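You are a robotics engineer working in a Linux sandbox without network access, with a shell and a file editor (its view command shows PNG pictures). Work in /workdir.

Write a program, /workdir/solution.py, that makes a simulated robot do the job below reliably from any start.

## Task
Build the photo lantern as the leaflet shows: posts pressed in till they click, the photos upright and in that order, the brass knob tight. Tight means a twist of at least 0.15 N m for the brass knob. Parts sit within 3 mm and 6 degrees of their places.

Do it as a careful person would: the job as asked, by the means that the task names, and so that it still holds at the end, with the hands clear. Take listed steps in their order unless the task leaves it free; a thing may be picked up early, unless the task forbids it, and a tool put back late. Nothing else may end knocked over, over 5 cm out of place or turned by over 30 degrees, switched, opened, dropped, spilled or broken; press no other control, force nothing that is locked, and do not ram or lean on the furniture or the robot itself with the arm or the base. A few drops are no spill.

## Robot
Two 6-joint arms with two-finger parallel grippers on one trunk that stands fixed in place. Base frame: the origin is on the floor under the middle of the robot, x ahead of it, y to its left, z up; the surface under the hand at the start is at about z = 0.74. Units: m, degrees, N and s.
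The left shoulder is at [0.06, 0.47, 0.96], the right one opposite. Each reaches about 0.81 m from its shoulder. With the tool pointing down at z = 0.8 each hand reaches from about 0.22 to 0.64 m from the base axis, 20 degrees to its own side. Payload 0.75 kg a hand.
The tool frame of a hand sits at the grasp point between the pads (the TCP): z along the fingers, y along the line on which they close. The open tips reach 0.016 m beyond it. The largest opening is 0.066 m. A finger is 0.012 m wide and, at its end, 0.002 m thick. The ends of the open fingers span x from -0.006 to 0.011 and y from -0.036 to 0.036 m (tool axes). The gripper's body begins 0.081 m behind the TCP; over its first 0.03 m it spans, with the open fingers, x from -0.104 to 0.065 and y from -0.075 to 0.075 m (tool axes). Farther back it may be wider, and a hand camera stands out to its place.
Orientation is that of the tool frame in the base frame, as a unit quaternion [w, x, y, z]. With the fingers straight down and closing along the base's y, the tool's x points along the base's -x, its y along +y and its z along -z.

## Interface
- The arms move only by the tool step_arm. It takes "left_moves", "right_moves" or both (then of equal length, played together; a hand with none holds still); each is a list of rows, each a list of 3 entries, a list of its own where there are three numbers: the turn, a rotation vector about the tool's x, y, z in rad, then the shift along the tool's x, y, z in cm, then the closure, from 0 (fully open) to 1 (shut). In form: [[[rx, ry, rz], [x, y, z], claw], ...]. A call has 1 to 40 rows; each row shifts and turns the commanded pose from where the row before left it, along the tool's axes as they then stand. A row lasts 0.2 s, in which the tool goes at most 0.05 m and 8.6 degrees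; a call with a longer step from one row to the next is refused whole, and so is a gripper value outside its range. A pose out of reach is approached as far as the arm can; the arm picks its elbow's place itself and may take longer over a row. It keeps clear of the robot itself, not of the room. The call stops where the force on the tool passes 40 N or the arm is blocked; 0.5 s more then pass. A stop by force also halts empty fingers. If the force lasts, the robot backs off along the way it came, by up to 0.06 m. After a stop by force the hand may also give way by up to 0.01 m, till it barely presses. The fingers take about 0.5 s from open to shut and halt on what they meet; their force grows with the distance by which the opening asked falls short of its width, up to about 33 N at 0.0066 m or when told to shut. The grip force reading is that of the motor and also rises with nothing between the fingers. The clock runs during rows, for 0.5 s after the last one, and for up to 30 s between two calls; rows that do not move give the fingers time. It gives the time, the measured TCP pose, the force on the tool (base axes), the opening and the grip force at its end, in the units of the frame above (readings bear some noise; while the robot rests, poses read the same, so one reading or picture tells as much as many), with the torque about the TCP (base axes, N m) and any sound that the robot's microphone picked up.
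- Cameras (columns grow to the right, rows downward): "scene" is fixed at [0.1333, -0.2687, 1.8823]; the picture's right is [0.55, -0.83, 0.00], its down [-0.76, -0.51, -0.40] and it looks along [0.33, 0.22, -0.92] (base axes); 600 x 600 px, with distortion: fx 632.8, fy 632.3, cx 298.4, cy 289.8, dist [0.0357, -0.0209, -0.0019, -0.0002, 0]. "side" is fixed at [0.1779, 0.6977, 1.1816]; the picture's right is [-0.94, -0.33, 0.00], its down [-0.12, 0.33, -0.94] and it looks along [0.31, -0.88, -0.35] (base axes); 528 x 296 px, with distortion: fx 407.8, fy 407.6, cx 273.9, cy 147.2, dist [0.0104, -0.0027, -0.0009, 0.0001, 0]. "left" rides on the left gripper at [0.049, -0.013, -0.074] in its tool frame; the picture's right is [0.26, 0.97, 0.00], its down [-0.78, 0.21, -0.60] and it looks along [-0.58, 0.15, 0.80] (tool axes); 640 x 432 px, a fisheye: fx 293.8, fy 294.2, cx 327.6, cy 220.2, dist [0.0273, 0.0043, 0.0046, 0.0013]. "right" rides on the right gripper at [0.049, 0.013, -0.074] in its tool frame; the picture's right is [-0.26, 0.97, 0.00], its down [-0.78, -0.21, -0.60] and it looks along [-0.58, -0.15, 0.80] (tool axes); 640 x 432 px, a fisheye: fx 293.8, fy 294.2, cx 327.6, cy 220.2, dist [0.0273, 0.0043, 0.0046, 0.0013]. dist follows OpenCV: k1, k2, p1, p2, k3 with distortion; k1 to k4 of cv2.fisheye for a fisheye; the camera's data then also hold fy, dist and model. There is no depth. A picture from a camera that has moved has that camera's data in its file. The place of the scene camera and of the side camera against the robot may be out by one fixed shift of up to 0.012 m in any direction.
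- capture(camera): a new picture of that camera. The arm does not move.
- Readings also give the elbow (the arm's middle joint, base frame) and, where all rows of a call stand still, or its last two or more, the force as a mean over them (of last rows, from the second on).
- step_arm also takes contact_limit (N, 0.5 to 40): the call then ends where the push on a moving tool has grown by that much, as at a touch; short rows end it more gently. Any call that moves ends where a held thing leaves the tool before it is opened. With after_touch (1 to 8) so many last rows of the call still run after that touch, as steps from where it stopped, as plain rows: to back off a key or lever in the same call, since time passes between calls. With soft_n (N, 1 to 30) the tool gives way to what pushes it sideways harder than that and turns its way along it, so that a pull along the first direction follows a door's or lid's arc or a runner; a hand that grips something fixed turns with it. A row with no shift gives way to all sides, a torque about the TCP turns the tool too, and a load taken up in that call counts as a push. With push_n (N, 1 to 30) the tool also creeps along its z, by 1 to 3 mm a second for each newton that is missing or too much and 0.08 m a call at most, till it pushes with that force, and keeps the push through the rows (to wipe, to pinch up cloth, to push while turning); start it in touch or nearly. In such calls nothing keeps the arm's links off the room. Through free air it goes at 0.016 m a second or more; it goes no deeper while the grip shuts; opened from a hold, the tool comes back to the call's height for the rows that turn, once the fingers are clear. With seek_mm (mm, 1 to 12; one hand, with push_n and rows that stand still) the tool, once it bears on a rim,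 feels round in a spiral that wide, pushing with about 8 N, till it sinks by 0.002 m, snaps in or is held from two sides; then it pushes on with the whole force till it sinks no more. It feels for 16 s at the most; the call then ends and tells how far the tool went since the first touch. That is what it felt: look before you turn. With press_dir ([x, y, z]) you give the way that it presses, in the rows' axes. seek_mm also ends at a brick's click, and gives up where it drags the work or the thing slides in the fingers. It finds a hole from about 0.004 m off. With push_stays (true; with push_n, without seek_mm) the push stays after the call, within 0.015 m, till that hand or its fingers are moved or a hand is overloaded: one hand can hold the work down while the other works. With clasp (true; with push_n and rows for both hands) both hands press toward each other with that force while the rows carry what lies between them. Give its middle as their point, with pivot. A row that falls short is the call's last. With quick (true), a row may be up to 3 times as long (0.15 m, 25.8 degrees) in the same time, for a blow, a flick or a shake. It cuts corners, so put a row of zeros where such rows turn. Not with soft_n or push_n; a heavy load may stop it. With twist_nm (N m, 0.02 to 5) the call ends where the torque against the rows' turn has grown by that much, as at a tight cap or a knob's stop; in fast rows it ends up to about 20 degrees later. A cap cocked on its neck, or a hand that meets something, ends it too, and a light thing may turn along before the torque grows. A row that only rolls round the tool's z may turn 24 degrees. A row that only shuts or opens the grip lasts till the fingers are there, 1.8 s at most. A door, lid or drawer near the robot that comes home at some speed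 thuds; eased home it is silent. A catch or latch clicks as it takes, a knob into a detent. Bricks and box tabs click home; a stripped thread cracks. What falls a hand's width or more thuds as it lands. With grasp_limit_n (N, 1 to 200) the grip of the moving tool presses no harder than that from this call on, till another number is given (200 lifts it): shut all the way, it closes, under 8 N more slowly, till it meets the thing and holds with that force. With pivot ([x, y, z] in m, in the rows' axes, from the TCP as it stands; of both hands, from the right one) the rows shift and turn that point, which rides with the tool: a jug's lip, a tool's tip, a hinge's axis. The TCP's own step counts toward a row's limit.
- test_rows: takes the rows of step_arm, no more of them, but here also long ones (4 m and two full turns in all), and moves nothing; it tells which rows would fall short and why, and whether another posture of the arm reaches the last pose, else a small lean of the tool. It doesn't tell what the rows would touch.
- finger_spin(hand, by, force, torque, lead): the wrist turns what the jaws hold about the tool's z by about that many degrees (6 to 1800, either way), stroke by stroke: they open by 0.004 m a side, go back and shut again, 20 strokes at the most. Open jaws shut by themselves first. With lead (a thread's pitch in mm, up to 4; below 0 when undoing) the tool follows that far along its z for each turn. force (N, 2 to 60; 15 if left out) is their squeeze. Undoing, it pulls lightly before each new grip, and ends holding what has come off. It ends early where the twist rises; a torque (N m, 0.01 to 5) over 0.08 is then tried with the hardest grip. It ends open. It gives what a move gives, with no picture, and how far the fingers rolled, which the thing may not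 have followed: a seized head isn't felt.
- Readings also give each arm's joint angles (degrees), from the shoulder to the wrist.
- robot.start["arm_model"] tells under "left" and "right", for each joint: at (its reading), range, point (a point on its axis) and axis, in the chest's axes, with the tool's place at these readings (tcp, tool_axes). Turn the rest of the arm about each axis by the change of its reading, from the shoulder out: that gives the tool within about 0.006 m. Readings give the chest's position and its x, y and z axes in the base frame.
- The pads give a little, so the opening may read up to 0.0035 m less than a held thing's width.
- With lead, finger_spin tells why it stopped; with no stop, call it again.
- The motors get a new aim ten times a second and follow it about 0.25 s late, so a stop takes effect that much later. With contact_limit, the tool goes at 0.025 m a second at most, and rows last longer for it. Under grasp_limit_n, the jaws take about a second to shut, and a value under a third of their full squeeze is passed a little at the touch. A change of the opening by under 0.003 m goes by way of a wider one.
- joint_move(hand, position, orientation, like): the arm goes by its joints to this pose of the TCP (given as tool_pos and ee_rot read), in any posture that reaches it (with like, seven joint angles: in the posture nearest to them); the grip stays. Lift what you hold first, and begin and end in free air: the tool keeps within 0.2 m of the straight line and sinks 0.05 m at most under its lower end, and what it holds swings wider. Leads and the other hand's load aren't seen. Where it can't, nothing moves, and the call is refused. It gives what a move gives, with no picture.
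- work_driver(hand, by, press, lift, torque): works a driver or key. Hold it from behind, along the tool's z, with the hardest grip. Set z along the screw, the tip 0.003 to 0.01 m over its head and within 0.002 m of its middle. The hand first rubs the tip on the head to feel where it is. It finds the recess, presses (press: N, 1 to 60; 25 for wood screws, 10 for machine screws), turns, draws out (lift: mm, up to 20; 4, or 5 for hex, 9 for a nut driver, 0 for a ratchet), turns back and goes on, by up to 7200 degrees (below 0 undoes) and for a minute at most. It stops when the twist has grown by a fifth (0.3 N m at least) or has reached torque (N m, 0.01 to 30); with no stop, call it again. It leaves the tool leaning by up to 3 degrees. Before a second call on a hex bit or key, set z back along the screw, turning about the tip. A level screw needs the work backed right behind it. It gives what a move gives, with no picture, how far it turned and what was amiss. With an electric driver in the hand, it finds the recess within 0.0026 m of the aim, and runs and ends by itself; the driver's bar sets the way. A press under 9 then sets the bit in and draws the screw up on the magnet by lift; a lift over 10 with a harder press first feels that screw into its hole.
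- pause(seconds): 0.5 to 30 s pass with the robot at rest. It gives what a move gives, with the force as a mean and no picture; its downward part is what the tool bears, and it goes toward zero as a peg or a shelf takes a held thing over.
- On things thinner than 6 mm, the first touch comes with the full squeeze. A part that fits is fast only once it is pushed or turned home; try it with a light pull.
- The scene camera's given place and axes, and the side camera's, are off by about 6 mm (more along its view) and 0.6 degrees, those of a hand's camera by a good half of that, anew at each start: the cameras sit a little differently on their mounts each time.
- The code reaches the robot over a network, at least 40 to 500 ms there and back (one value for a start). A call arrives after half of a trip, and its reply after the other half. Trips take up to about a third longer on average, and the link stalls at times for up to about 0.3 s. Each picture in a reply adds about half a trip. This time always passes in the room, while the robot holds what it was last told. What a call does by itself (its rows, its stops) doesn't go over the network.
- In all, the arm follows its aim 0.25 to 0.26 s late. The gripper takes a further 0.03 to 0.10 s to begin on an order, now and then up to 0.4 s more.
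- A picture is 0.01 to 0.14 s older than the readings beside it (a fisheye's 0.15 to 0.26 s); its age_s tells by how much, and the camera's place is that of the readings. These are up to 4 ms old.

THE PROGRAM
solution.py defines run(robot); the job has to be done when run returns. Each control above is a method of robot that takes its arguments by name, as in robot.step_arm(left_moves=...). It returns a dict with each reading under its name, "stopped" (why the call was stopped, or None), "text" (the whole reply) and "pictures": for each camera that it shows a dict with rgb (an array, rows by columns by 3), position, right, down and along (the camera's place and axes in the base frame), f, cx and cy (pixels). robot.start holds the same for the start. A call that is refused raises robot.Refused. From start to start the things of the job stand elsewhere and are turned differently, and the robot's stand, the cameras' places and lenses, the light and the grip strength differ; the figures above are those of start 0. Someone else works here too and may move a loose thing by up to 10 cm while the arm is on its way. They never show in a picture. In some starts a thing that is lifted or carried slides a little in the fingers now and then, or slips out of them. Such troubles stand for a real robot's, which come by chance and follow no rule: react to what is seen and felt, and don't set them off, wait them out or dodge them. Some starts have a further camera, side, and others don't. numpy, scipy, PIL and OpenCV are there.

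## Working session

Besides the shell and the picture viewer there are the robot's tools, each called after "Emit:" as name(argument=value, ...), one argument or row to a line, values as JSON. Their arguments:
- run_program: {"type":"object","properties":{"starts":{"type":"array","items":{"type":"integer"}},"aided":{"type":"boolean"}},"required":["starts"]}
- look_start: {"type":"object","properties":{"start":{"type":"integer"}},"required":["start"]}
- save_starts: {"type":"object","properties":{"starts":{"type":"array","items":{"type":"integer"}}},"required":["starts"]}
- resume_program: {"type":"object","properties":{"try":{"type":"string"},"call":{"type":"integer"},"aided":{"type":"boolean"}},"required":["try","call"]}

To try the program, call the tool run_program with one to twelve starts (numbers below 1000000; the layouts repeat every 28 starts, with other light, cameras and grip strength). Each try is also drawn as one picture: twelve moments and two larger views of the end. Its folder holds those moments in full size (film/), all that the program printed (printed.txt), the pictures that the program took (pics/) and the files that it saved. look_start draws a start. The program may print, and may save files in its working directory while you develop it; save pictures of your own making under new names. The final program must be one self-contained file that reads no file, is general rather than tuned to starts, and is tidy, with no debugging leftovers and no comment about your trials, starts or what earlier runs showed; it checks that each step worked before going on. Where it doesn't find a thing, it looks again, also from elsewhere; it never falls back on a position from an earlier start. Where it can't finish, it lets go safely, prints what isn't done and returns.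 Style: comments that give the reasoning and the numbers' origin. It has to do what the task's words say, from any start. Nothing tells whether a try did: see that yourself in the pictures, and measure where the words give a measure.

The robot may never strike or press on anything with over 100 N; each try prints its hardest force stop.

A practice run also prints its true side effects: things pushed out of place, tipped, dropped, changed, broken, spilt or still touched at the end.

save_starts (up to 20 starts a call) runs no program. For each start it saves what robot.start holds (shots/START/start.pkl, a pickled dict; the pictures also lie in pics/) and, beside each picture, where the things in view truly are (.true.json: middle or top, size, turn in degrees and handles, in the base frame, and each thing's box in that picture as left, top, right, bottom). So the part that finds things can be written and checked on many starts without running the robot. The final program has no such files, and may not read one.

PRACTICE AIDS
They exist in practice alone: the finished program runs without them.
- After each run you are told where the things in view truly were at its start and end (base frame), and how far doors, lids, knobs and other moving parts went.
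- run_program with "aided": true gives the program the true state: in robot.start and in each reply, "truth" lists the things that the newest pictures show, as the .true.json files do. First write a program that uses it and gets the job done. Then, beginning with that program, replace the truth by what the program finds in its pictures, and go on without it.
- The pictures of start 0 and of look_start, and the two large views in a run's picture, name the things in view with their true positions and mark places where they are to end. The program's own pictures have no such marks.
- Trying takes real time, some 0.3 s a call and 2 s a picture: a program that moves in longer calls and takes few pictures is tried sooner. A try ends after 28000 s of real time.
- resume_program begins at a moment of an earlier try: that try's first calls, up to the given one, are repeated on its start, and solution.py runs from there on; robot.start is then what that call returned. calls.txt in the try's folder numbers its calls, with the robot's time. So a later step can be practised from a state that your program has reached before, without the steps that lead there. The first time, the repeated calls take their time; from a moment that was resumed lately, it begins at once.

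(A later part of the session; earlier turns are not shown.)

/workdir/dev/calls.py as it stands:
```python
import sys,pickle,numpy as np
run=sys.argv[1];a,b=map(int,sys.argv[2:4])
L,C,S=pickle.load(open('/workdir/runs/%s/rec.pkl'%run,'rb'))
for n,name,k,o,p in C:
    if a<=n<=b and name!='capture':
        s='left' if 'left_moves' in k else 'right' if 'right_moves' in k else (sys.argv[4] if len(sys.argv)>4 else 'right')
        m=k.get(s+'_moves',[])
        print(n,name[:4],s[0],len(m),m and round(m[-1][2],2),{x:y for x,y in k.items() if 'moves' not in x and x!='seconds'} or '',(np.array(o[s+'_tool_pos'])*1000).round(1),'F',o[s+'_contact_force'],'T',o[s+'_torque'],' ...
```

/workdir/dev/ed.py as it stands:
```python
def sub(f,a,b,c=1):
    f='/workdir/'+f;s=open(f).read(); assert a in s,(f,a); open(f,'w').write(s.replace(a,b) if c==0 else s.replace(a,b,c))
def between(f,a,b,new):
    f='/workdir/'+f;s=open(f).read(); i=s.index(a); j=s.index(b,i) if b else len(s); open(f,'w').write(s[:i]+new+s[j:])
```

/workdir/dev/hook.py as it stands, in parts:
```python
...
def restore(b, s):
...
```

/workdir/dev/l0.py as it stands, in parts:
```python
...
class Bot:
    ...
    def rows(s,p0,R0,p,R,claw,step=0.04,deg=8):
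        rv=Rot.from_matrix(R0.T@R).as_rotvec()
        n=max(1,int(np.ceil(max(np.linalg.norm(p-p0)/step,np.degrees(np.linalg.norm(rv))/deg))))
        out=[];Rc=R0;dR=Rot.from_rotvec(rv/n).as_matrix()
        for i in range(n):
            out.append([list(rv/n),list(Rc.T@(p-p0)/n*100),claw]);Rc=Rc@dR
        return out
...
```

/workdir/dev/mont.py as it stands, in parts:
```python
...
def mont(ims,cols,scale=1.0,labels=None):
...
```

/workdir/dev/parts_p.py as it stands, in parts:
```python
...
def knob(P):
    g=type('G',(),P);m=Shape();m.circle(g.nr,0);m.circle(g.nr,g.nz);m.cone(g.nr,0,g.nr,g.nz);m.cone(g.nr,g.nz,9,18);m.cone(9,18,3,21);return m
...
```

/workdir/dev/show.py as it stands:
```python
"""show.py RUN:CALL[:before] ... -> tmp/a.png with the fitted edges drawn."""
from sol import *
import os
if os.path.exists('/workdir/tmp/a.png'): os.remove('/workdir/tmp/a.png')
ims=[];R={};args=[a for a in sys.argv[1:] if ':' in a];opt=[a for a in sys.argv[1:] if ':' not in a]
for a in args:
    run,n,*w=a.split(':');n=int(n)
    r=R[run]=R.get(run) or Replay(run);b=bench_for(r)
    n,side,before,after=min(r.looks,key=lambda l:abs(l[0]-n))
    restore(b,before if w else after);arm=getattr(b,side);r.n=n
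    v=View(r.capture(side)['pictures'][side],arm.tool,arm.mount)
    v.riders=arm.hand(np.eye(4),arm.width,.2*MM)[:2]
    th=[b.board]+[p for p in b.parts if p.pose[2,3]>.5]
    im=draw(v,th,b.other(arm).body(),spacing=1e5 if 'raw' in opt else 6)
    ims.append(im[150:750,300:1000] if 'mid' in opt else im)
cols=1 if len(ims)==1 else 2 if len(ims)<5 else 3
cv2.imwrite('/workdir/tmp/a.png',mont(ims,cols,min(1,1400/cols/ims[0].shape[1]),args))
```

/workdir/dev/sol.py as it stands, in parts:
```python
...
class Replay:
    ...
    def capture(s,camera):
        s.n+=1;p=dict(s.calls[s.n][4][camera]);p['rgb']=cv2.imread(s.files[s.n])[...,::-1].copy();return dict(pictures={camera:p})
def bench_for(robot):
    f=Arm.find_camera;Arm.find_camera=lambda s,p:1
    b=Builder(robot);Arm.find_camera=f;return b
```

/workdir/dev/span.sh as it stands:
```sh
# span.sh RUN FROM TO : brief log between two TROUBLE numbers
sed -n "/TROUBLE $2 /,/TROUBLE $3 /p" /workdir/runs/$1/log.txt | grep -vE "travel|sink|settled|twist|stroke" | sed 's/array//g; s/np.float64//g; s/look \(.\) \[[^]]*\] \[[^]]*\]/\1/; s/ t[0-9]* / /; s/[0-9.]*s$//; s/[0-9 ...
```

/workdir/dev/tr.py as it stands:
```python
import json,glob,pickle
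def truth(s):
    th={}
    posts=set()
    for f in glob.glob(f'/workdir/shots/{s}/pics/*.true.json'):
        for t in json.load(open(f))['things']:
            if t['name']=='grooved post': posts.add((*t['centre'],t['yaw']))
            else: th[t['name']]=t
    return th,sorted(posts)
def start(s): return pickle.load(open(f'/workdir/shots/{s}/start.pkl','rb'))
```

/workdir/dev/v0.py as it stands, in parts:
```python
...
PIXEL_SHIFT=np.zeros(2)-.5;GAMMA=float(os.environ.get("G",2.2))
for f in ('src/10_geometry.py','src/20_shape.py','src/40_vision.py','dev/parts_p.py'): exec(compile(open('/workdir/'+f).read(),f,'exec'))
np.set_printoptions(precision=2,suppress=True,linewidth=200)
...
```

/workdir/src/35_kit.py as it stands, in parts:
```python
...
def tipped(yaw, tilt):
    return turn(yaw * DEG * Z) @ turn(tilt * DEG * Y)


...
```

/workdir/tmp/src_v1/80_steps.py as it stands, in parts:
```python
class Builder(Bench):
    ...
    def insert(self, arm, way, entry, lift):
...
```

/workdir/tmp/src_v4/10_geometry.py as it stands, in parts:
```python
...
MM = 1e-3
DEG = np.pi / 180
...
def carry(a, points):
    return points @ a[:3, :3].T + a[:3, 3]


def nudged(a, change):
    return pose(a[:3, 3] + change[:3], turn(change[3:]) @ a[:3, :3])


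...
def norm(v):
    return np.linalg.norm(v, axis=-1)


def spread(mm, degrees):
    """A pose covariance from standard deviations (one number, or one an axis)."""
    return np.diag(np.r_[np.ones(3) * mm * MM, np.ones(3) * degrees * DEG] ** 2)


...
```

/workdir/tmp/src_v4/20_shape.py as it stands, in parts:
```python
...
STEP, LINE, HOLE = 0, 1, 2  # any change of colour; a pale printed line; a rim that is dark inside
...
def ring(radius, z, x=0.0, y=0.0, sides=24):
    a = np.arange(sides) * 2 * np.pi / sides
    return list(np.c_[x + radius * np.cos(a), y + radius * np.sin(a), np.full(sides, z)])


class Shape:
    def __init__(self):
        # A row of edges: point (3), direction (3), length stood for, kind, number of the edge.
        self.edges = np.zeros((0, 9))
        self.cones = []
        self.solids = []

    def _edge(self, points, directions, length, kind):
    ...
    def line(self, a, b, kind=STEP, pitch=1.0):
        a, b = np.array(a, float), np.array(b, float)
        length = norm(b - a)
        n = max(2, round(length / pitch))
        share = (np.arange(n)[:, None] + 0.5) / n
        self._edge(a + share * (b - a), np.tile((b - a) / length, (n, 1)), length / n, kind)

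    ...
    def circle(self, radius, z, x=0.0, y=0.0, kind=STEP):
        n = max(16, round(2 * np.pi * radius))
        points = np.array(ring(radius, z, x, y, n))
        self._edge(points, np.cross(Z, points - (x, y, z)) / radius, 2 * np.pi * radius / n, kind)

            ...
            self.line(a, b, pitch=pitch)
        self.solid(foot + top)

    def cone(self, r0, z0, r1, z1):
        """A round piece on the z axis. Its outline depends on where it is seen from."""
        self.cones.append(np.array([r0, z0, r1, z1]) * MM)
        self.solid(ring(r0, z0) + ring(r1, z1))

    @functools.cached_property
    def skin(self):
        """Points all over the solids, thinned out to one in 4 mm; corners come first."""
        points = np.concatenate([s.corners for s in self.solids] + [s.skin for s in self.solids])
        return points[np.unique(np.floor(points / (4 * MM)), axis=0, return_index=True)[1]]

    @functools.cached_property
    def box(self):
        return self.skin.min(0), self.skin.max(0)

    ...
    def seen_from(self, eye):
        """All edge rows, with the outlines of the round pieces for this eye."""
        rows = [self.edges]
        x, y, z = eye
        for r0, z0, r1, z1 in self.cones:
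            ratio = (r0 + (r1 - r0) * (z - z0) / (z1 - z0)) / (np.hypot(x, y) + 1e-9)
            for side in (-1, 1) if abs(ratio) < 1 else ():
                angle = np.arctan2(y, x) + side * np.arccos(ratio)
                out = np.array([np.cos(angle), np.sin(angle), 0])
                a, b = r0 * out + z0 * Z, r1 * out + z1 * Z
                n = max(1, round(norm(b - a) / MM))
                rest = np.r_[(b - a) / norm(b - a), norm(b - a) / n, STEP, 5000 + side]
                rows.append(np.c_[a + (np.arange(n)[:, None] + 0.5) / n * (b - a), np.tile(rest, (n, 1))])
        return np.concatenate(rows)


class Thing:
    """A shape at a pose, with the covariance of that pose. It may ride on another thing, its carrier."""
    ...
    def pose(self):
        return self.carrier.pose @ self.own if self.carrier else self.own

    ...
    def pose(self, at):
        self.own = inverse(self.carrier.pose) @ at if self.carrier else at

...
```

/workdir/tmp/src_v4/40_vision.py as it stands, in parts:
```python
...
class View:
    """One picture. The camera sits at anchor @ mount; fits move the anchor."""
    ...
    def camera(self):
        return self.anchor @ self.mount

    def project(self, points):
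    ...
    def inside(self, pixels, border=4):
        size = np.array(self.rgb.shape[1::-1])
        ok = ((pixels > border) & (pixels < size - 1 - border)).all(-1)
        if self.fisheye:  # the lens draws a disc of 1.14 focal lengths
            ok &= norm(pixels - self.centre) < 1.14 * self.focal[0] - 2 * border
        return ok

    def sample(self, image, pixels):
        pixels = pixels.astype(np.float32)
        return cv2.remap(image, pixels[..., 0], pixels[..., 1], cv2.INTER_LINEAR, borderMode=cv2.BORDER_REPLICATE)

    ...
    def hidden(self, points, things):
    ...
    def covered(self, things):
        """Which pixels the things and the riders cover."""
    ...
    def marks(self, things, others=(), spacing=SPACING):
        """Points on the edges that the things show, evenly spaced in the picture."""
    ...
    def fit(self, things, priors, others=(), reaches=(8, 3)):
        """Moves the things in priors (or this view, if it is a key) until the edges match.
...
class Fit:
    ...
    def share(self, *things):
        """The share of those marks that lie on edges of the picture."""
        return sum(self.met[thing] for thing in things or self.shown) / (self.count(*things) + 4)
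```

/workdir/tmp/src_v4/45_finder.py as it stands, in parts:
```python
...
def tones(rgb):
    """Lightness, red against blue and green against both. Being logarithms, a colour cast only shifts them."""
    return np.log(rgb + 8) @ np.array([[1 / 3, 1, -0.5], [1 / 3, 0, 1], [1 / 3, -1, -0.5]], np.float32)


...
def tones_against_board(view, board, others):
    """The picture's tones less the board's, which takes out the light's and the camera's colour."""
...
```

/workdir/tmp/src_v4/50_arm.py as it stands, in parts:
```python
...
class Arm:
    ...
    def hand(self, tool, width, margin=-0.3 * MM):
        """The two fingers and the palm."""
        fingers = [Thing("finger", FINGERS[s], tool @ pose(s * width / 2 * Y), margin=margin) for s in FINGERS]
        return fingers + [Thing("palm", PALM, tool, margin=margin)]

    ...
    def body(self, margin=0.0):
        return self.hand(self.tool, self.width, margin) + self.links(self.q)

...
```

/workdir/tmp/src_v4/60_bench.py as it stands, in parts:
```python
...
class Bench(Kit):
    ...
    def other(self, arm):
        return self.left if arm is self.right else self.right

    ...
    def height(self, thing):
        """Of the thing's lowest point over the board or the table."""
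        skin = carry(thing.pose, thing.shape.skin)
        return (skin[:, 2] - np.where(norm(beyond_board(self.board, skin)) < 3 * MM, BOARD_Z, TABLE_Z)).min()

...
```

View /workdir/tmp/a.png

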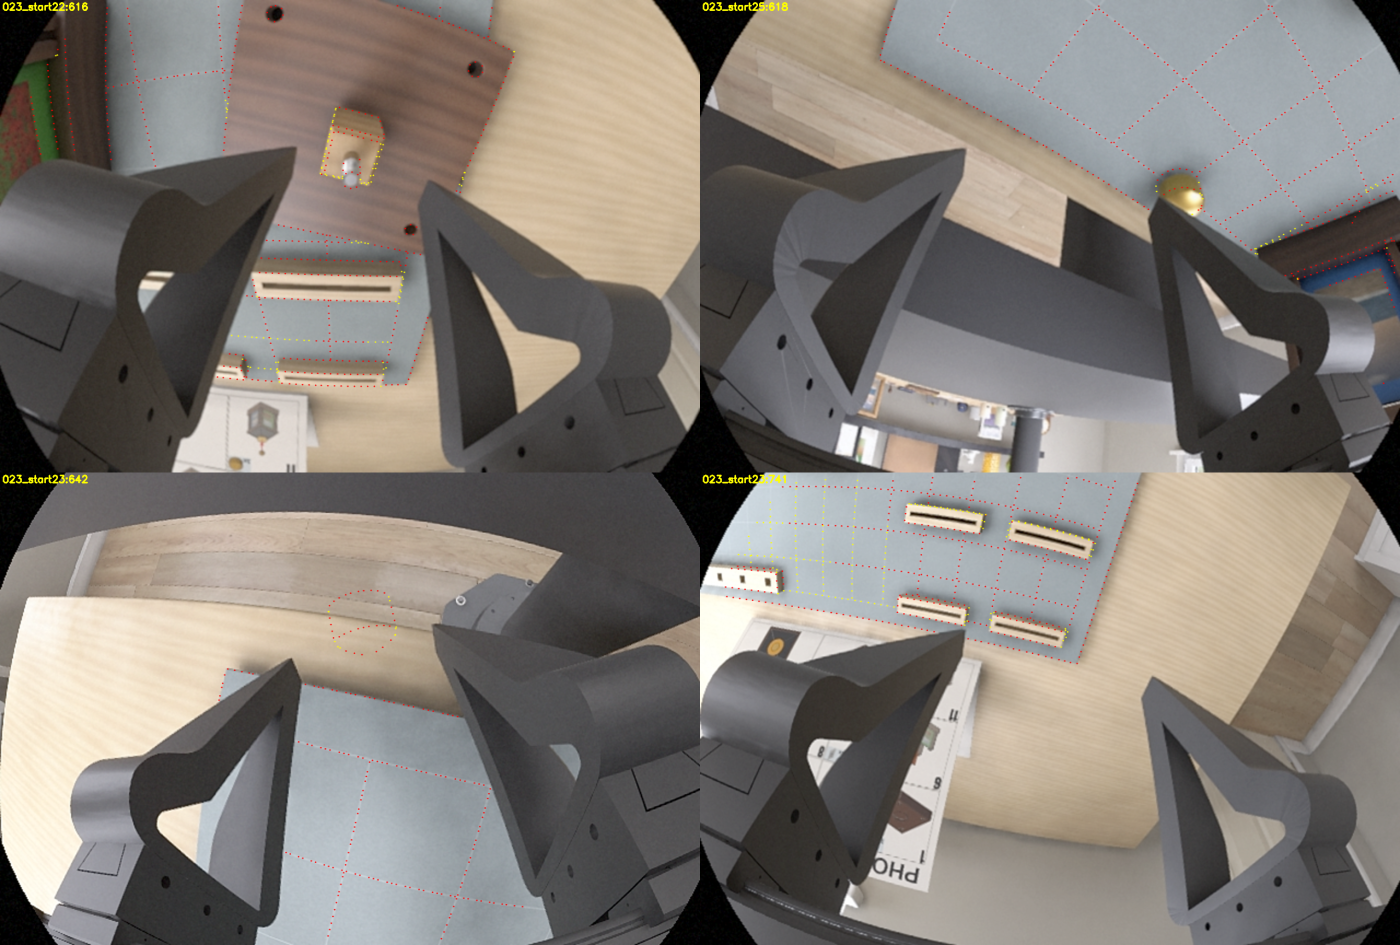

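```bash
cd /workdir; export OMP_NUM_THREADS=1; bash dev/span.sh 023_start20 613 636 700; bash dev/span.sh 023_start20 704 9999 3300; cd dev; python3 calls.py 023_start20 745 752 | cut -c1-200; python3 show.py 023_start20:711 023_start20:715 023_start20:719 023_start20:743 023_start20:748 023_start20:819 mid
```

```text
TROUBLE 613 fit the cowl stopped in row 10 right hand: the held thing left the tool; found cowl .57  470 -282 749 0; close up 4.2 'right'  451 -305 856.; #620 r .67 ; close cowl .51  470 -282 749 0;PART cowl .46;TAKE cowl 'right' 10 621; #623 r .68 COW=.70/108 ; #627 r .70 COW=.74/157 ; width .0482; #634 r COW=.72/137 .66 ;BRING cowl .32 .0;TROUBLE 636 fit the cowl stopped in row 12 right hand: the held thing left the tool;

TROUBLE 704 fit the knob stopped in row 20 right hand: the held thing left the tool; found knob .42  371 -201 749 0; close up 4.3 'right'  360 -228 86.; #711 r .58 ; close knob .43  373 -200 762 179; tipping cost 3.4;MOVE knob  373 -200 762  389 -341 762 179 90;TAKE knob 'right' 142 712; #714 r .69 KNO=.47/70 ; #717 r .68 kno:.38/78 KNO=.38/80 ; width .0245; #725 r KNO=.45/71 .70 ;BRING knob .43 .0; #728 r KNO=.43/72 .63 ; #737 r .57 kno:.40/68 KNO=.55/72 ; tipping cost .3;MOVE knob  387 -342 761  413 -417 749 88 0;TAKE knob 'right' 50 738; #740 r .65 kno:.29/56 KNO=.30/56 ; #745 r .68 kno:.27/69 KNO=.47/63 ;TROUBLE 750 fit the knob stopped in row 2 right hand: the force on the tool passed its limit at 40 N the readings are from after the stop; tipping cost 2.8;MOVE knob  383 -339 753  339 -266 762 91 90;TAKE knob 'right' 90 753; #755 r .67 kno:.09/63 KNO=.32/62 ; #759 r .65 kno:.28/79 KNO=.30/84 ; width .0246; #764 r KNO=.32/69 .73 ;BRING knob .01 .0; #767 r KNO=.33/69 .68 ; #777 r .64 kno:.22/67 KNO=.34/69 ; tipping cost .3;MOVE knob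  336 -264 762  413 -417 749 90 0;TAKE knob 'right' 50 778; #780 r .67 kno:.22/54 KNO=.40/52 ; #784 r .68 kno:.29/71 KNO=.34/71 ; width .0248; #790 r KNO=.32/55 .70 ;BRING knob .28 .0; #793 r KNO=.30/57 .71 ; #800 r .66 kno:.27/54 KNO=.42/50 ;PART knob 1.48;TAKE knob 'right' 0 801; #803 r .63 kno:.10/62 KNO=.40/61 ; #807 r .65 kno:.34/75 KNO=.40/74 ; width .0248; #819 r KNO=.50/44 .71 1.1s SLID -.3 -2 23.5  .1 -.4 0 ;BRING knob 1.06 .0;TROUBLE 821 fit the knob stopped in row 1 right hand: the held thing left the tool; found knob .38  417 -418 749 1; close up 4.3 'right'  391 -432 861.; #829 r .65 ; close knob .42  418 -417 748 0;PART knob 1.52;TAKE knob 'right' 0 830; #832 r .71 KNO=.42/61 ; #835 r .67 KNO=.47/77 ; width .0242; #840 r KNO=.49/69 .74 ;BRING knob 1.69 .0;TROUBLE 842 fit the knob stopped in row 12 right hand: the held thing left the tool; found knob .39  427 -427 762 90; close up 4.4 'right'  355 -413 847.; #849 r .65 ; close knob .45  428 -428 757 77; tipping cost .4;MOVE knob  428 -428 757  389 -341 749 77 0;TAKE knob 'right' 38 850; #852 r .64 KNO=.53/56 ; #855 r .62 KNO=.50/72 ; width .0246; #860 r KNO=.55/52 .65 ;BRING knob .0 .0; #863 r KNO=.44/54 .78 ; #871 r .74 kno:.38/58 KNO=.39/58 ;PART knob 1.51;TAKE knob 'right' 0 872; #874 r .67 kno:.35/60 KNO=.37/59 ; #877 r .65 KNO=.45/76 ; width .0249; #882 r KNO=.65/67 .69 ;BRING knob 1.22 .0; #885 r KNO=.56/70 .55 BAS=.55/324 ; #890 r KNO=.50/69 .56 BAS=.54/327 ; #900 r KNO=.47/62 .46 BAS=.53/337 1.7s SLID -3.1 -.1 2  -.2 -1 -0 ; #918 r .54 BAS=.63/416 ; #921 r .53 kno:.33/64 BAS=.59/433 ; width .0249; #933 r .54 kno:.35/70 BAS=.59/443 ; width .0252; #941 r .57 kno:.40/72 BAS=.61/440 ; width .0248; #950 r .55 kno:.36/72 BAS=.61/473 ; width .0246; #959 r .58 kno:.40/68 BAS=.63/471 ; width .0245; #968 r .54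 kno:.37/69 BAS=.60/447 ; width .0251; #976 r .56 kno:.33/67 BAS=.61/453 ; width .0251;

745 paus r 0 []  [ 413.8 -339.4  773.7] F [0.2, -0.7, 1.4] T [-0.02, 0.12, 0.03] w 0.0465 g 0.1 q6 -2.0 
747 step r 2 0.29  [ 412.6 -337.9  769.2] F [-6.0, -6.3, 8.8] T [-0.24, 0.01, 0.02] w 0.047 g 1.6 q6 -2.2 
748 step r 2 0.29  [ 413.1 -337.9  768.7] F [-5.8, -8.4, 23.4] T [-0.6, 0.19, 0.02] w 0.0468 g 1.0 q6 -1.3 
749 step r 3 0.29  [ 413.2 -337.9  768.5] F [3.5, -11.1, 32.6] T [-0.9, 0.5, 0.21] w 0.0469 g 0.9 q6 -1.2 
750 step r 2 0.29  [ 412.9 -338.   769. ] F [0.0, 0.0, 3.2] T [-0.1, -0.07, 0.0] w 0.0463 g 0.0 q6 -1.2 ['stops so far: 1, the hardest at 40 N', 'stopped in row 2 (right hand): the force on the tool p
751 paus r 0 []  [ 413.  -338.   769.1] F [-1.8, -1.2, 2.0] T [-0.06, -0.08, -0.05] w 0.0465 g 0.0 q6 -1.2 ['stops so far: 1, the hardest at 40 N']
752 step r 10 0.29  [ 439.9 -349.1  799.5] F [-4.7, -0.8, 1.0] T [-0.01, -0.07, -0.06] w 0.0465 g 0.0 q6 0.4 ['stops so far: 1, the hardest at 40 N']
```

View /workdir/tmp/a.png

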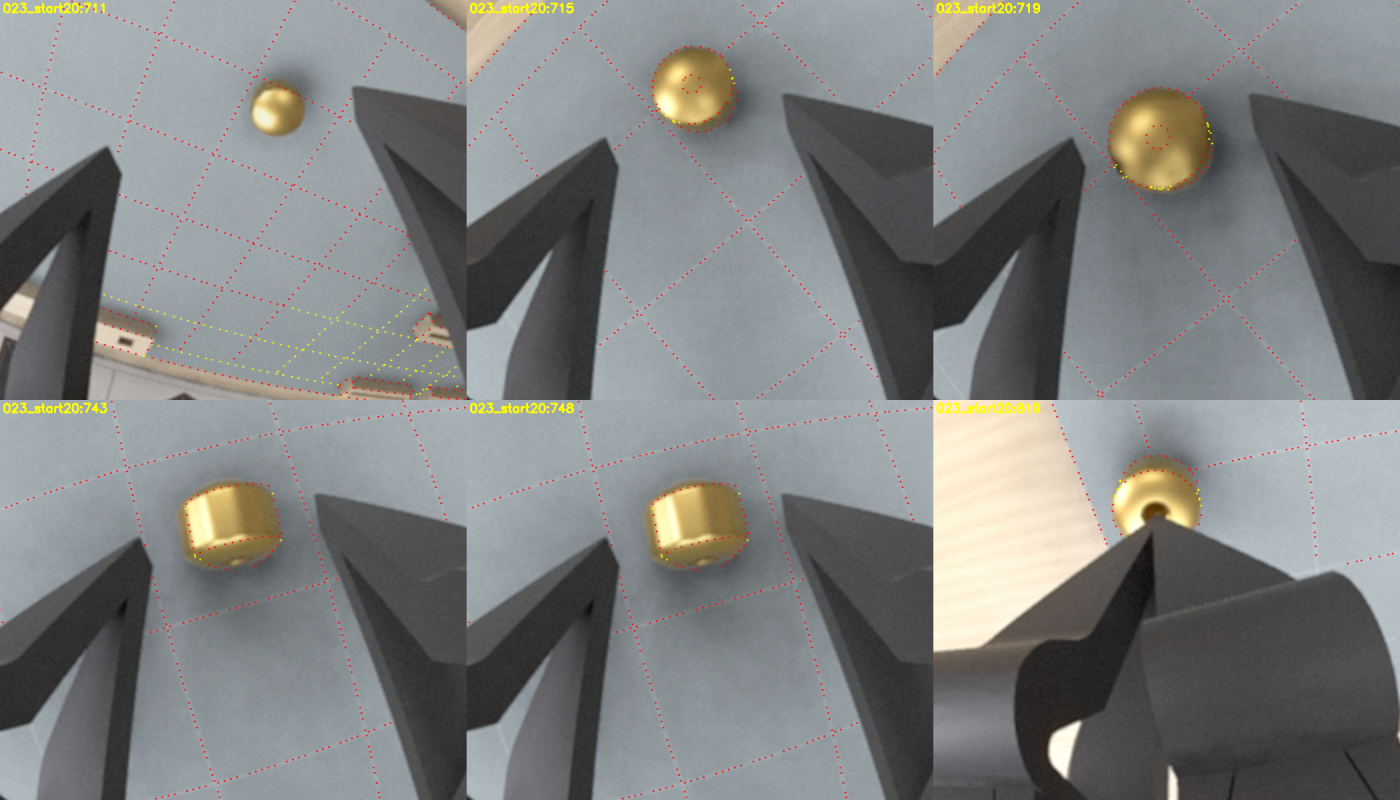

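```bash
cd /workdir/dev; export OMP_NUM_THREADS=1; cat > crop.py <<'EOF'
"""crop.py PART RUN:CALL ... [draw] -> tmp/a.png, zoomed on the part."""
from sol import *
R={}
def load(a,before=False):
    run,n=a.split(':');n=int(n)
    r=R[run]=R.get(run) or Replay(run);b=bench_for(r)
    n,side,bef,after=min(r.looks,key=lambda l:abs(l[0]-n))
    restore(b,bef if before else after);arm=getattr(b,side);r.n=n
    v=View(r.capture(side)['pictures'][side],arm.tool,arm.mount)
    v.riders=arm.hand(np.eye(4),arm.width,1.2*MM)[:2]
    return b,arm,v
def crop(v,th,marks=True,size=280,grow=1.25):
    c=v.project(th.middle);h=max(12,int(grow*th.radius/norm(th.middle-v.camera[:3,3])*v.focal[0]));s=size/2/h
    M=np.array([[s,0,size/2-s*c[0]],[0,s,size/2-s*c[1]]])
    im=cv2.warpAffine(v.rgb[...,::-1].copy(),M,(size,size),flags=cv2.INTER_CUBIC)
    if marks:
        m=v.marks([th],(),3)
        for p in m.pixels@M[:,:2].T+M[:,2]: cv2.circle(im,tuple(np.round(p*16).astype(int)),14,(0,0,255),-1,cv2.LINE_AA,4)
    return im
if __name__=='__main__':
    args=[a for a in sys.argv[2:] if ':' in a];ims=[]
    for a in args:
        b,arm,v=load(a);ims.append(crop(v,getattr(b,sys.argv[1]),'draw' in sys.argv))
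    cv2.imwrite('/workdir/tmp/a.png',mont(ims,5,1,[a[9:] for a in args]))
EOF
grep -E "look.*COW|TRUTH cowl|MOVE cowl" ../runs/022_start12/log.txt | cut -c1-14 | tr '\n' ' '; python3 crop.py knob 023_start20:{717,725,737,740,745,755,759,780,784,790,800,803,807,852,855}
```

```text
  #99 t222 loo   #103 t229 lo   #109 t238 lo TRUTH cowl ([0 MOVE cowl [356   #124 t297 lo   #128 t304 lo   #134 t312 lo   #137 t320 lo   #147 t333 lo TRUTH cowl ([0 TRUTH cowl ([0 TRUTH cowl ([0 TRUTH cowl ([0 TRUTH cowl ([0 
```

View /workdir/tmp/a.png

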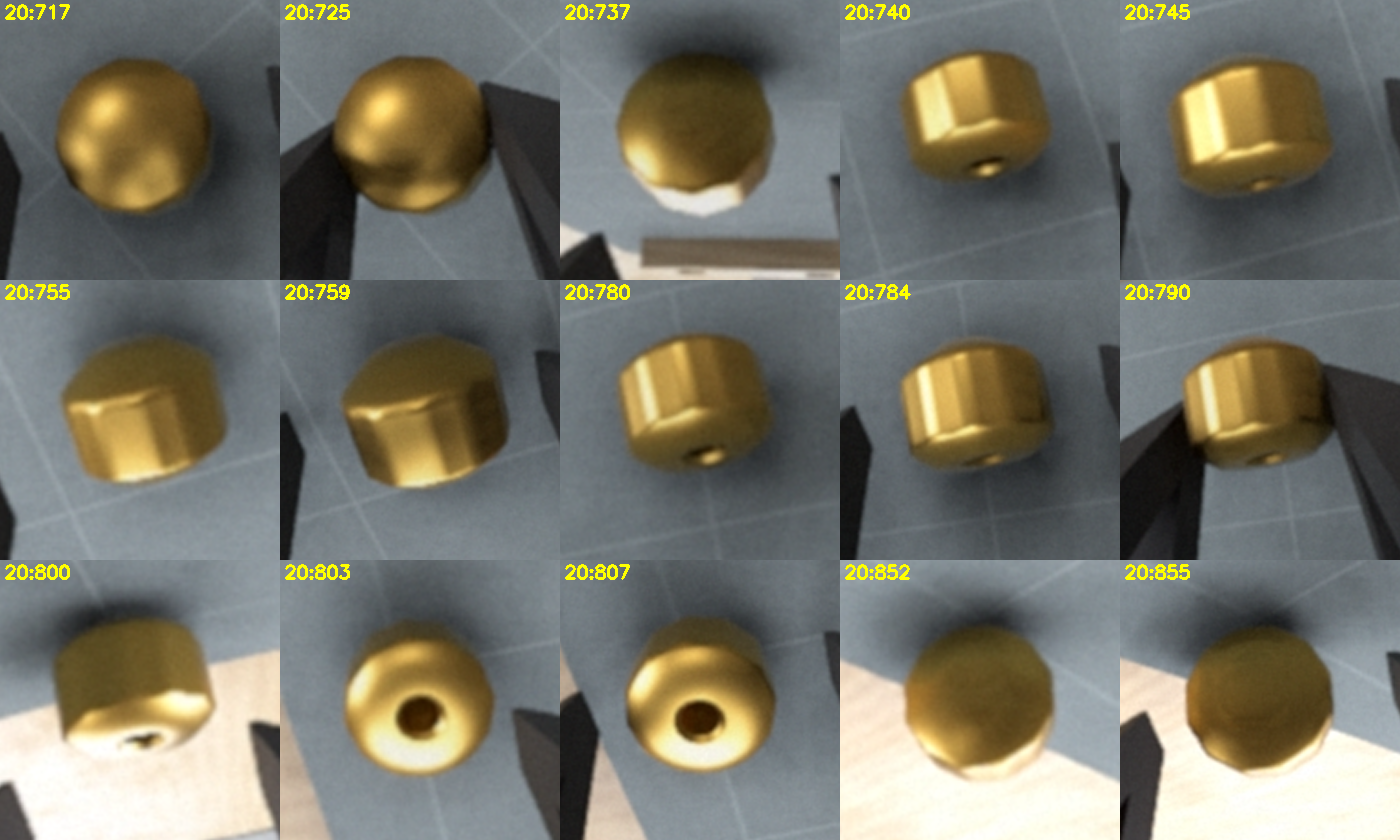

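```bash
cd /workdir/dev; export OMP_NUM_THREADS=1; cat > /tmp/e1.py <<'EOF'
import sys; sys.path.insert(0,'/workdir/dev')
from ed import *
f='src/20_shape.py'
sub(f,'''        self.cones = []
        self.solids = []
''','''        self.cones, self.rims, self.solids = [], [], []
''')
sub(f,'''    @functools.cached_property
    def skin(self):''','''    def lathe(self, *profile):
        """A polished round piece, from pairs of radius and height. It shows no edges but its outline."""
        for a, b in zip(profile, profile[1:]):
            self.cone(*a, *b)
        closed = np.array([(0, profile[0][1]), *profile, (0, profile[-1][1])]) * MM
        self.rims += zip(closed, closed[1:], closed[2:])

    @functools.cached_property
    def skin(self):''')
sub(f,"STEP, 5000 + side]","STEP, 5000 + side * (not self.rims)]")
sub(f,'''        return np.concatenate(rows)


class Thing''','''        for below, (r, height), above in self.rims:  # a rim is outline where just one of its two faces is in sight
            out = np.array(ring(1, 0, sides=round(2 * np.pi * r / MM)))
            facing = [(out @ eye - r) * (z1 - height) - (z - height) * (r1 - r) for r1, z1 in (below, above)]
            out = out[facing[0] * facing[1] > 0]
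            rows.append(np.c_[r * out + height * Z, np.cross(Z, out), np.tile([MM, STEP, 5000], (len(out), 1))])
        return np.concatenate(rows)


class Thing''')
EOF
python3 /tmp/e1.py; cat > kprof.py <<'EOF'
from crop import *
from scipy.optimize import least_squares
data=[]
for a,flip in [('023_start20:740',0),('023_start20:745',0),('023_start20:755',0),('023_start20:759',0),('023_start20:780',0),('023_start20:784',0),('023_start20:800',0),('023_start20:807',0),('023_start20:803',0),('023_start20:737',0)]:
    b,arm,v=load(a);at=b.knob.pose@pose((0,0,.018),tipped(0,180));data.append((v,at,0));R.clear()
import glob
for run in ['018_start2','018_start5','018_start11','018_start12','018_start14','023_start17','023_start23','023_start25','023_start20']:
    r=R[run]=Replay(run);k=0
    for n,side,bef,aft in r.looks:
        t=aft['things'][13]
        if t['carrier'] is not None or t['lost'] or abs(t['own'][2,3]-.749)>.001 or t['own'][2,2]<.999 or (run[-2:]=='20' and 700<n<865):continue
        A=aft['arms'][side=='left'];eye=(A['tool']@A['mount'])[:3,3]-t['own'][:3,3]
        if norm(eye)<.17 and eye[2]/norm(eye)<.8 and k<3:
            b,arm,v=load('%s:%d'%(run,n))
            if len(v.marks([b.knob],b.parts[:-1]).points)>40: data.append((v,b.knob.pose,1));k+=1
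    R.clear()
print(len(data))
def shape(p):
    s=Shape();s.lathe((p[5],0),(p[0],p[1]),(p[0],p[2]),(8,p[3]),(2.5,p[4]));s.circle(p[6],0,kind=HOLE);return s
p=np.array([12.8,3,16,18.7,20,4.5,3.4])
P=[d[1] for d in data]
def fitall(p,keep=False):
    s=shape(p);tot=[];ims=[]
    for i,(v,at,up) in enumerate(data):
        t=Thing('k',s,P[i]);cov=spread((3,3,.3),.1) if up else spread(3,10)
        f=v.fit([t],{t:(at,cov)},(),(8,5,3) if keep else (3,3));tot.append(f.share())
        if keep:P[i]=t.pose;ims.append(crop(v,t,size=200))
    return (np.mean(tot),ims,tot) if keep else np.mean(tot)
for it in range(4):
    fitall(p,True);best=fitall(p)
    for j in range(7):
        st=(.15 if j==0 else .6)/(1+it//2)
        for d in (st,-st):
            while (sc:=fitall(p+d*np.eye(7)[j]))>best+.001: best=sc;p=p+d*np.eye(7)[j]
    print(p,best)
m,ims,tot=fitall(p,True);print(np.round(tot,2))
cv2.imwrite('/workdir/tmp/a.png',mont(ims[:21],7,1,[str(i) for i in range(21)]))
EOF
time python3 kprof.py
```

```text
Traceback (most recent call last):
  File "/workdir/dev/kprof.py", line 11, in <module>
    if t['carrier'] is not None or t['lost'] or abs(t['own'][2,3]-.749)>.001 or t['own'][2,2]<.999 or (run[-2:]=='20' and 700<n<865):continue
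                                   ~^^^^^^^^
KeyError: 'lost'

real	0m2.952s
user	0m2.662s
sys	0m0.154s
```

View /workdir/tmp/a.png

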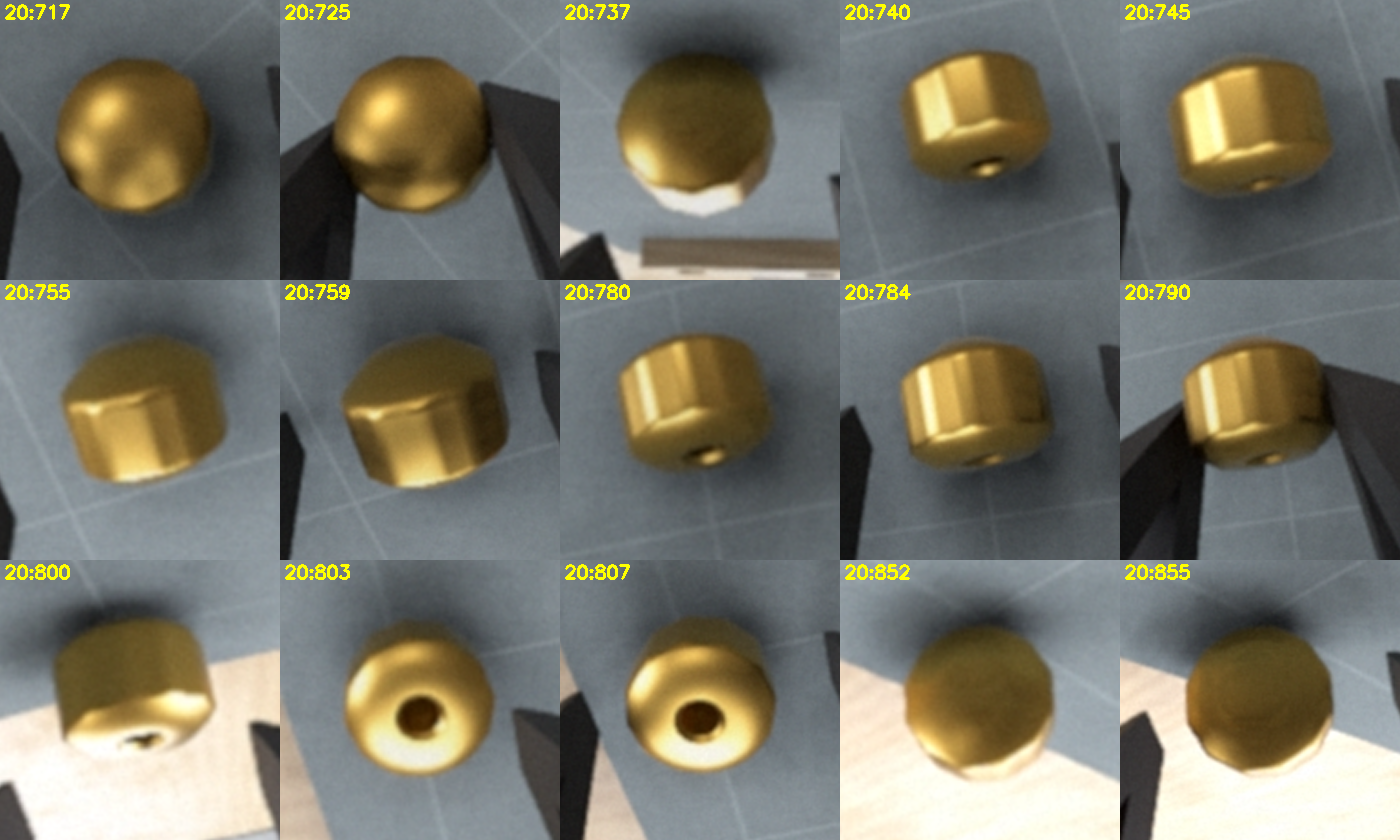

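```bash
cd /workdir/dev; export OMP_NUM_THREADS=1; sed -i "s/t\['lost'\]/t.get('lost')/" kprof.py; time python3 kprof.py
```

```text
18
[12.8  3.  16.  19.9 20.   3.9  3.4] 0.525617343248977
[12.95  3.6  15.4  19.9  20.    3.3   0.4 ] 0.5567624426262944
[12.95  3.3  15.1  19.9  20.    3.3   0.4 ] 0.5619752835487566
[12.95  3.3  15.1  19.9  20.    3.3   0.4 ] 0.5596465733983468
[0.49 0.41 0.6  0.61 0.45 0.47 0.45 0.49 0.48 0.68 0.67 0.55 0.68 0.64 0.58 0.64 0.59 0.66]
real	0m17.861s
user	0m17.090s
sys	0m0.259s
```

View /workdir/tmp/a.png

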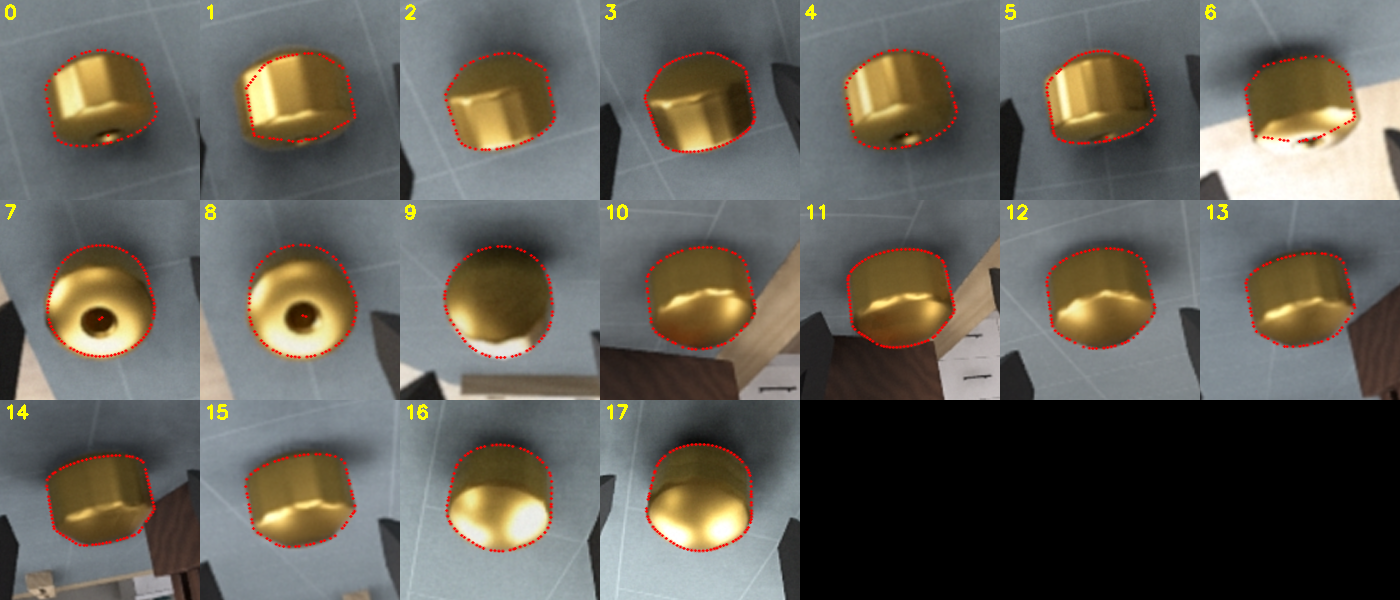

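```bash
cd /workdir/dev; export OMP_NUM_THREADS=1; python3 - <<'EOF'
import json
for t in json.load(open('/workdir/shots/0/pics/000_scene.true.json')) if False else []: pass
import tr
th,p=tr.truth(0)
print({k:(v.get('size'),v.get('foot_top_z')) for k,v in th.items() if 'knob' in k or 'cowl' in k})
EOF
sed -n '1,/^print(len(data))/p' kprof.py > kprof2.py; cat >> kprof2.py <<'EOF'
U=np.array(ring(1,0,sides=48))[:,:2];obs=[]
for i,(v,at,up) in enumerate(data):
    if i in (6,10,11,14,9):continue
    c=v.project(carry(at,.01*Z));h=int(.022/norm(at[:3,3]-v.camera[:3,3])*v.focal[0]);s=4
    M=np.array([[s,0,s*h-s*c[0]],[0,s,s*h-s*c[1]]]);im=cv2.warpAffine(v.image,M,(2*s*h,)*2,flags=cv2.INTER_CUBIC)
    w=tones(im)[...,1];w-=np.median(w[0]);m=((w>.42)|(im.min(-1)>215)).astype(np.uint8)
    n,lab=cv2.connectedComponents(m);pts=(np.argwhere(lab==np.bincount(lab[m>0]).argmax())[:,::-1]-s*h)/s+c
    obs.append((v,at,2 if i in(7,8) else up,(pts@U.T).max(0)))
def pts(p): return np.concatenate([ring(r,z,sides=48) for r,z in ((4,p[5]),(p[0],p[1]),(p[0],p[2]),(8,p[3]),(2.5,p[4]))])*MM
def res(x):
    P=pts(x[:6]);out=[(x[5]-0)*3,(x[4]-20.5)*1]
    for i,(v,at,up,h) in enumerate(obs):
        d=x[6+6*i:12+6*i];T=nudged(at@pose(.01*Z),d*np.r_[[MM]*3,[DEG]*3])@pose(-.01*Z)
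        out+=list((v.project(carry(T,P))@U.T).max(0)-h)+list(d*.02)
        mid=(carry(T,.0105*Z)[2]-.749)/MM
        out+=[(mid-(10.5 if up else 12.6))*3]+(list(T[:2,2]/DEG*3) if up else [T[2,2]/DEG*3,0])
    return np.array(out)
f=least_squares(res,np.r_[12.8,3,16,18.7,20.5,0,np.zeros(6*len(obs))],loss='soft_l1',max_nfev=40)
print(f.x[:6],[round(float(np.std(f.fun[2+57*i:2+57*i+48])),2) for i in range(len(obs))]);print(f.x[6:].reshape(-1,6)[-5:])
EOF
time python3 kprof2.py;  python3 crop.py cowl 022_start12:{120,124,128,134,137,147} 023_start20:{620,623,627,634} draw; grep -E "TRUTH cowl|close cowl" ../runs/022_start*/log.txt | sed 's/array//g; s/  */ /g; s/[][(),]//g; s/..\/runs\/022_start//; s/\/log.txt//' | uniq | cut -c1-90 | awk 'NR<=40' | tr '\n' ';'
```

```text
{'roof cowl': ([0.052, 0.049, 0.012], [0.749, 0.761]), 'brass knob': ([0.026, 0.026, 0.021], [0.749, 0.77])}
18
[12.48  3.08 15.81 19.49 21.35 -0.99] [0.53, 0.66, 0.34, 0.34, 0.49, 0.7, 0.58, 0.54, 0.34, 0.4, 0.41, 0.48, 0.57]
[[-0.32 -4.64  0.03  0.08  0.04 -1.07]
 [-0.    0.66 -0.57  0.09  0.05 -0.93]
 [-0.89 -4.79 -0.2   0.05 -0.04 -1.81]
 [-0.35  2.81  0.17 -0.04 -0.03 -1.2 ]
 [ 0.01  2.84  0.28 -0.14 -0.02 -0.95]]
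12: close cowl 0.47 356. 484. 746. 179;12:TRUTH cowl 0.357 0.483 0.746 0 356. 484. 740. 179 False;12:TRUTH cowl 0.365 0.515 0.746 180 402. 518. 766. 90 True;12: close cowl 0.37  165. -152. 762. 146;12:TRUTH cowl 0.365 0.515 0.746 180  168. -152. 757. 146 False;16: close cowl 0.0 False;16: close cowl 0.32 198. 260. 766. 90;16:TRUTH cowl 0.284 -0.57 0.746 0 204. 258. 766. 90 False;20: close cowl 0.44  360. -541. 740. 0;20:TRUTH cowl 0.368 -0.535 0.746 0  360. -541. 746. 0 False;4: close cowl 0.36  248. -141. 766. 90;4:TRUTH cowl 0.382 -0.444 0.746 0  246. -147. 766. 90 False;4:TRUTH cowl 0.382 -0.444 0.746 0 240. -86. 766. 90 True;4: close cowl 0.35  248. -140. 766. 90;4:TRUTH cowl 0.382 -0.444 0.746 0  246. -145. 766. 90 False;4:TRUTH cowl 0.382 -0.444 0.746 0 250. -83. 766. 90 True;4: close cowl 0.34  248. -141. 766. 90;4:TRUTH cowl 0.382 -0.444 0.746 0  246. -147. 766. 90 False;4:TRUTH cowl 0.382 -0.444 0.746 0 240. -84. 766. 90 True;7: close cowl 0.44  333. -477. 740. 0;7:TRUTH cowl 0.325 -0.475 0.746 0  333. -477. 746. 0 False;
real	0m10.697s
user	0m10.007s
sys	0m0.233s
```

View /workdir/tmp/a.png

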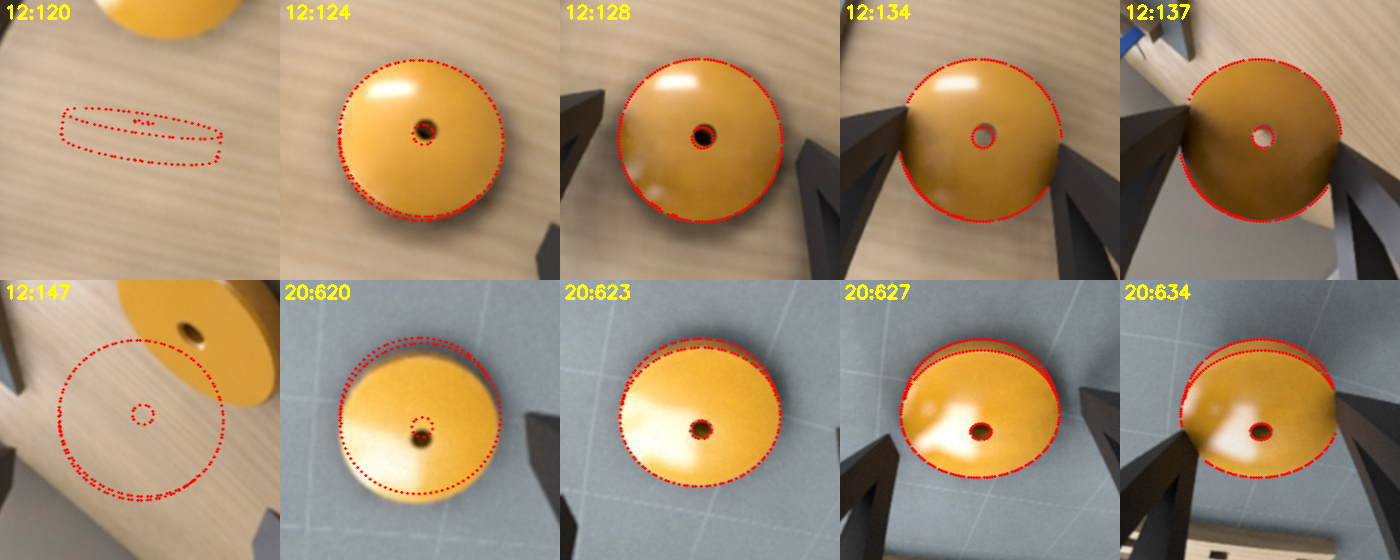

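```bash
cd /workdir/dev; export OMP_NUM_THREADS=1; cat > /tmp/e1.py <<'EOF'
import sys; sys.path.insert(0,'/workdir/dev')
from ed import *
between('src/30_parts.py','    shape.cone(12.8, 0, 12.8, 14.7)','    return shape','''    shape.lathe((4, 0), (12.8, 3.3), (12.8, 16), (8, 19.4), (2.5, 21))
    shape.circle(3.4, 0, kind=HOLE)
''')
EOF
python3 /tmp/e1.py; cat > btone.py <<'EOF'
from crop import *
rows={'knob':[],'cowl':[],'wood':[]}
for run in ['018_start2','018_start5','018_start11','018_start12','018_start14','018_start16','023_start17','023_start22','023_start23','023_start25','023_start20','023_start24']:
    r=R[run]=Replay(run)
    for n,side,bef,aft in [l for l in r.looks if 14<l[0]<585][::4]:
        b,arm,v=load('%s:%d'%(run,n));c=tones_against_board(v,b.board,b.parts)
        if c is None: continue
        for p in (b.knob,b.cowl):
            P=carry(p.pose,p.shape.core);P=P[v.inside(v.project(P))];P=P[~v.hidden(P,[q for q in b.parts if q is not p]+b.other(arm).body())]
            if len(P)>35 and not p.lost and norm(P[0]-v.camera[:3,3])<.5: rows[p.name].append(v.sample(c,v.project(P)[None])[0][:35])
        m=~v.covered([b.board,b.leaflet,*b.parts])&(c[...,1]>.35)&(c[...,0]>-1.2)
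        if m.sum()>500: rows['wood'].append(c[m][np.random.default_rng(0).integers(0,m.sum(),35)])
    R.clear()
pickle.dump(rows,open('/workdir/tmp/btone.pkl','wb'))
im=np.full((450,1350,3),255,np.uint8)
for k,col in (('wood',(160,160,160)),('cowl',(0,140,255)),('knob',(0,120,0))):
    a=np.concatenate(rows[k]);print(k,len(rows[k]),a.mean(0),a.std(0),np.corrcoef(a.T)[[0,0,1],[1,2,2]])
    for l,w,g in a[::1+len(a)//3000]:
        cv2.circle(im,(int(w*330),int(400-g*800)),1,col,-1);cv2.circle(im,(int(1050+l*250),int(400-g*800)),1,col,-1)
for g in (0,.1,.2,.3): cv2.line(im,(0,int(400-g*800)),(1350,int(400-g*800)),(255,0,0))
cv2.imwrite('/workdir/tmp/a.png',im)
EOF
time python3 btone.py
```

```text
wood 288 [-0.07  0.43  0.01] [0.26 0.07 0.06] [-0.43  0.31 -0.24]
cowl 56 [0.1  0.73 0.16] [0.34 0.54 0.15] [-0.7  -0.56  0.95]
knob 69 [-0.17  0.81  0.18] [0.39 0.29 0.07] [-0.78 -0.75  0.97]
real	0m44.878s
user	0m40.287s
sys	0m0.580s
```

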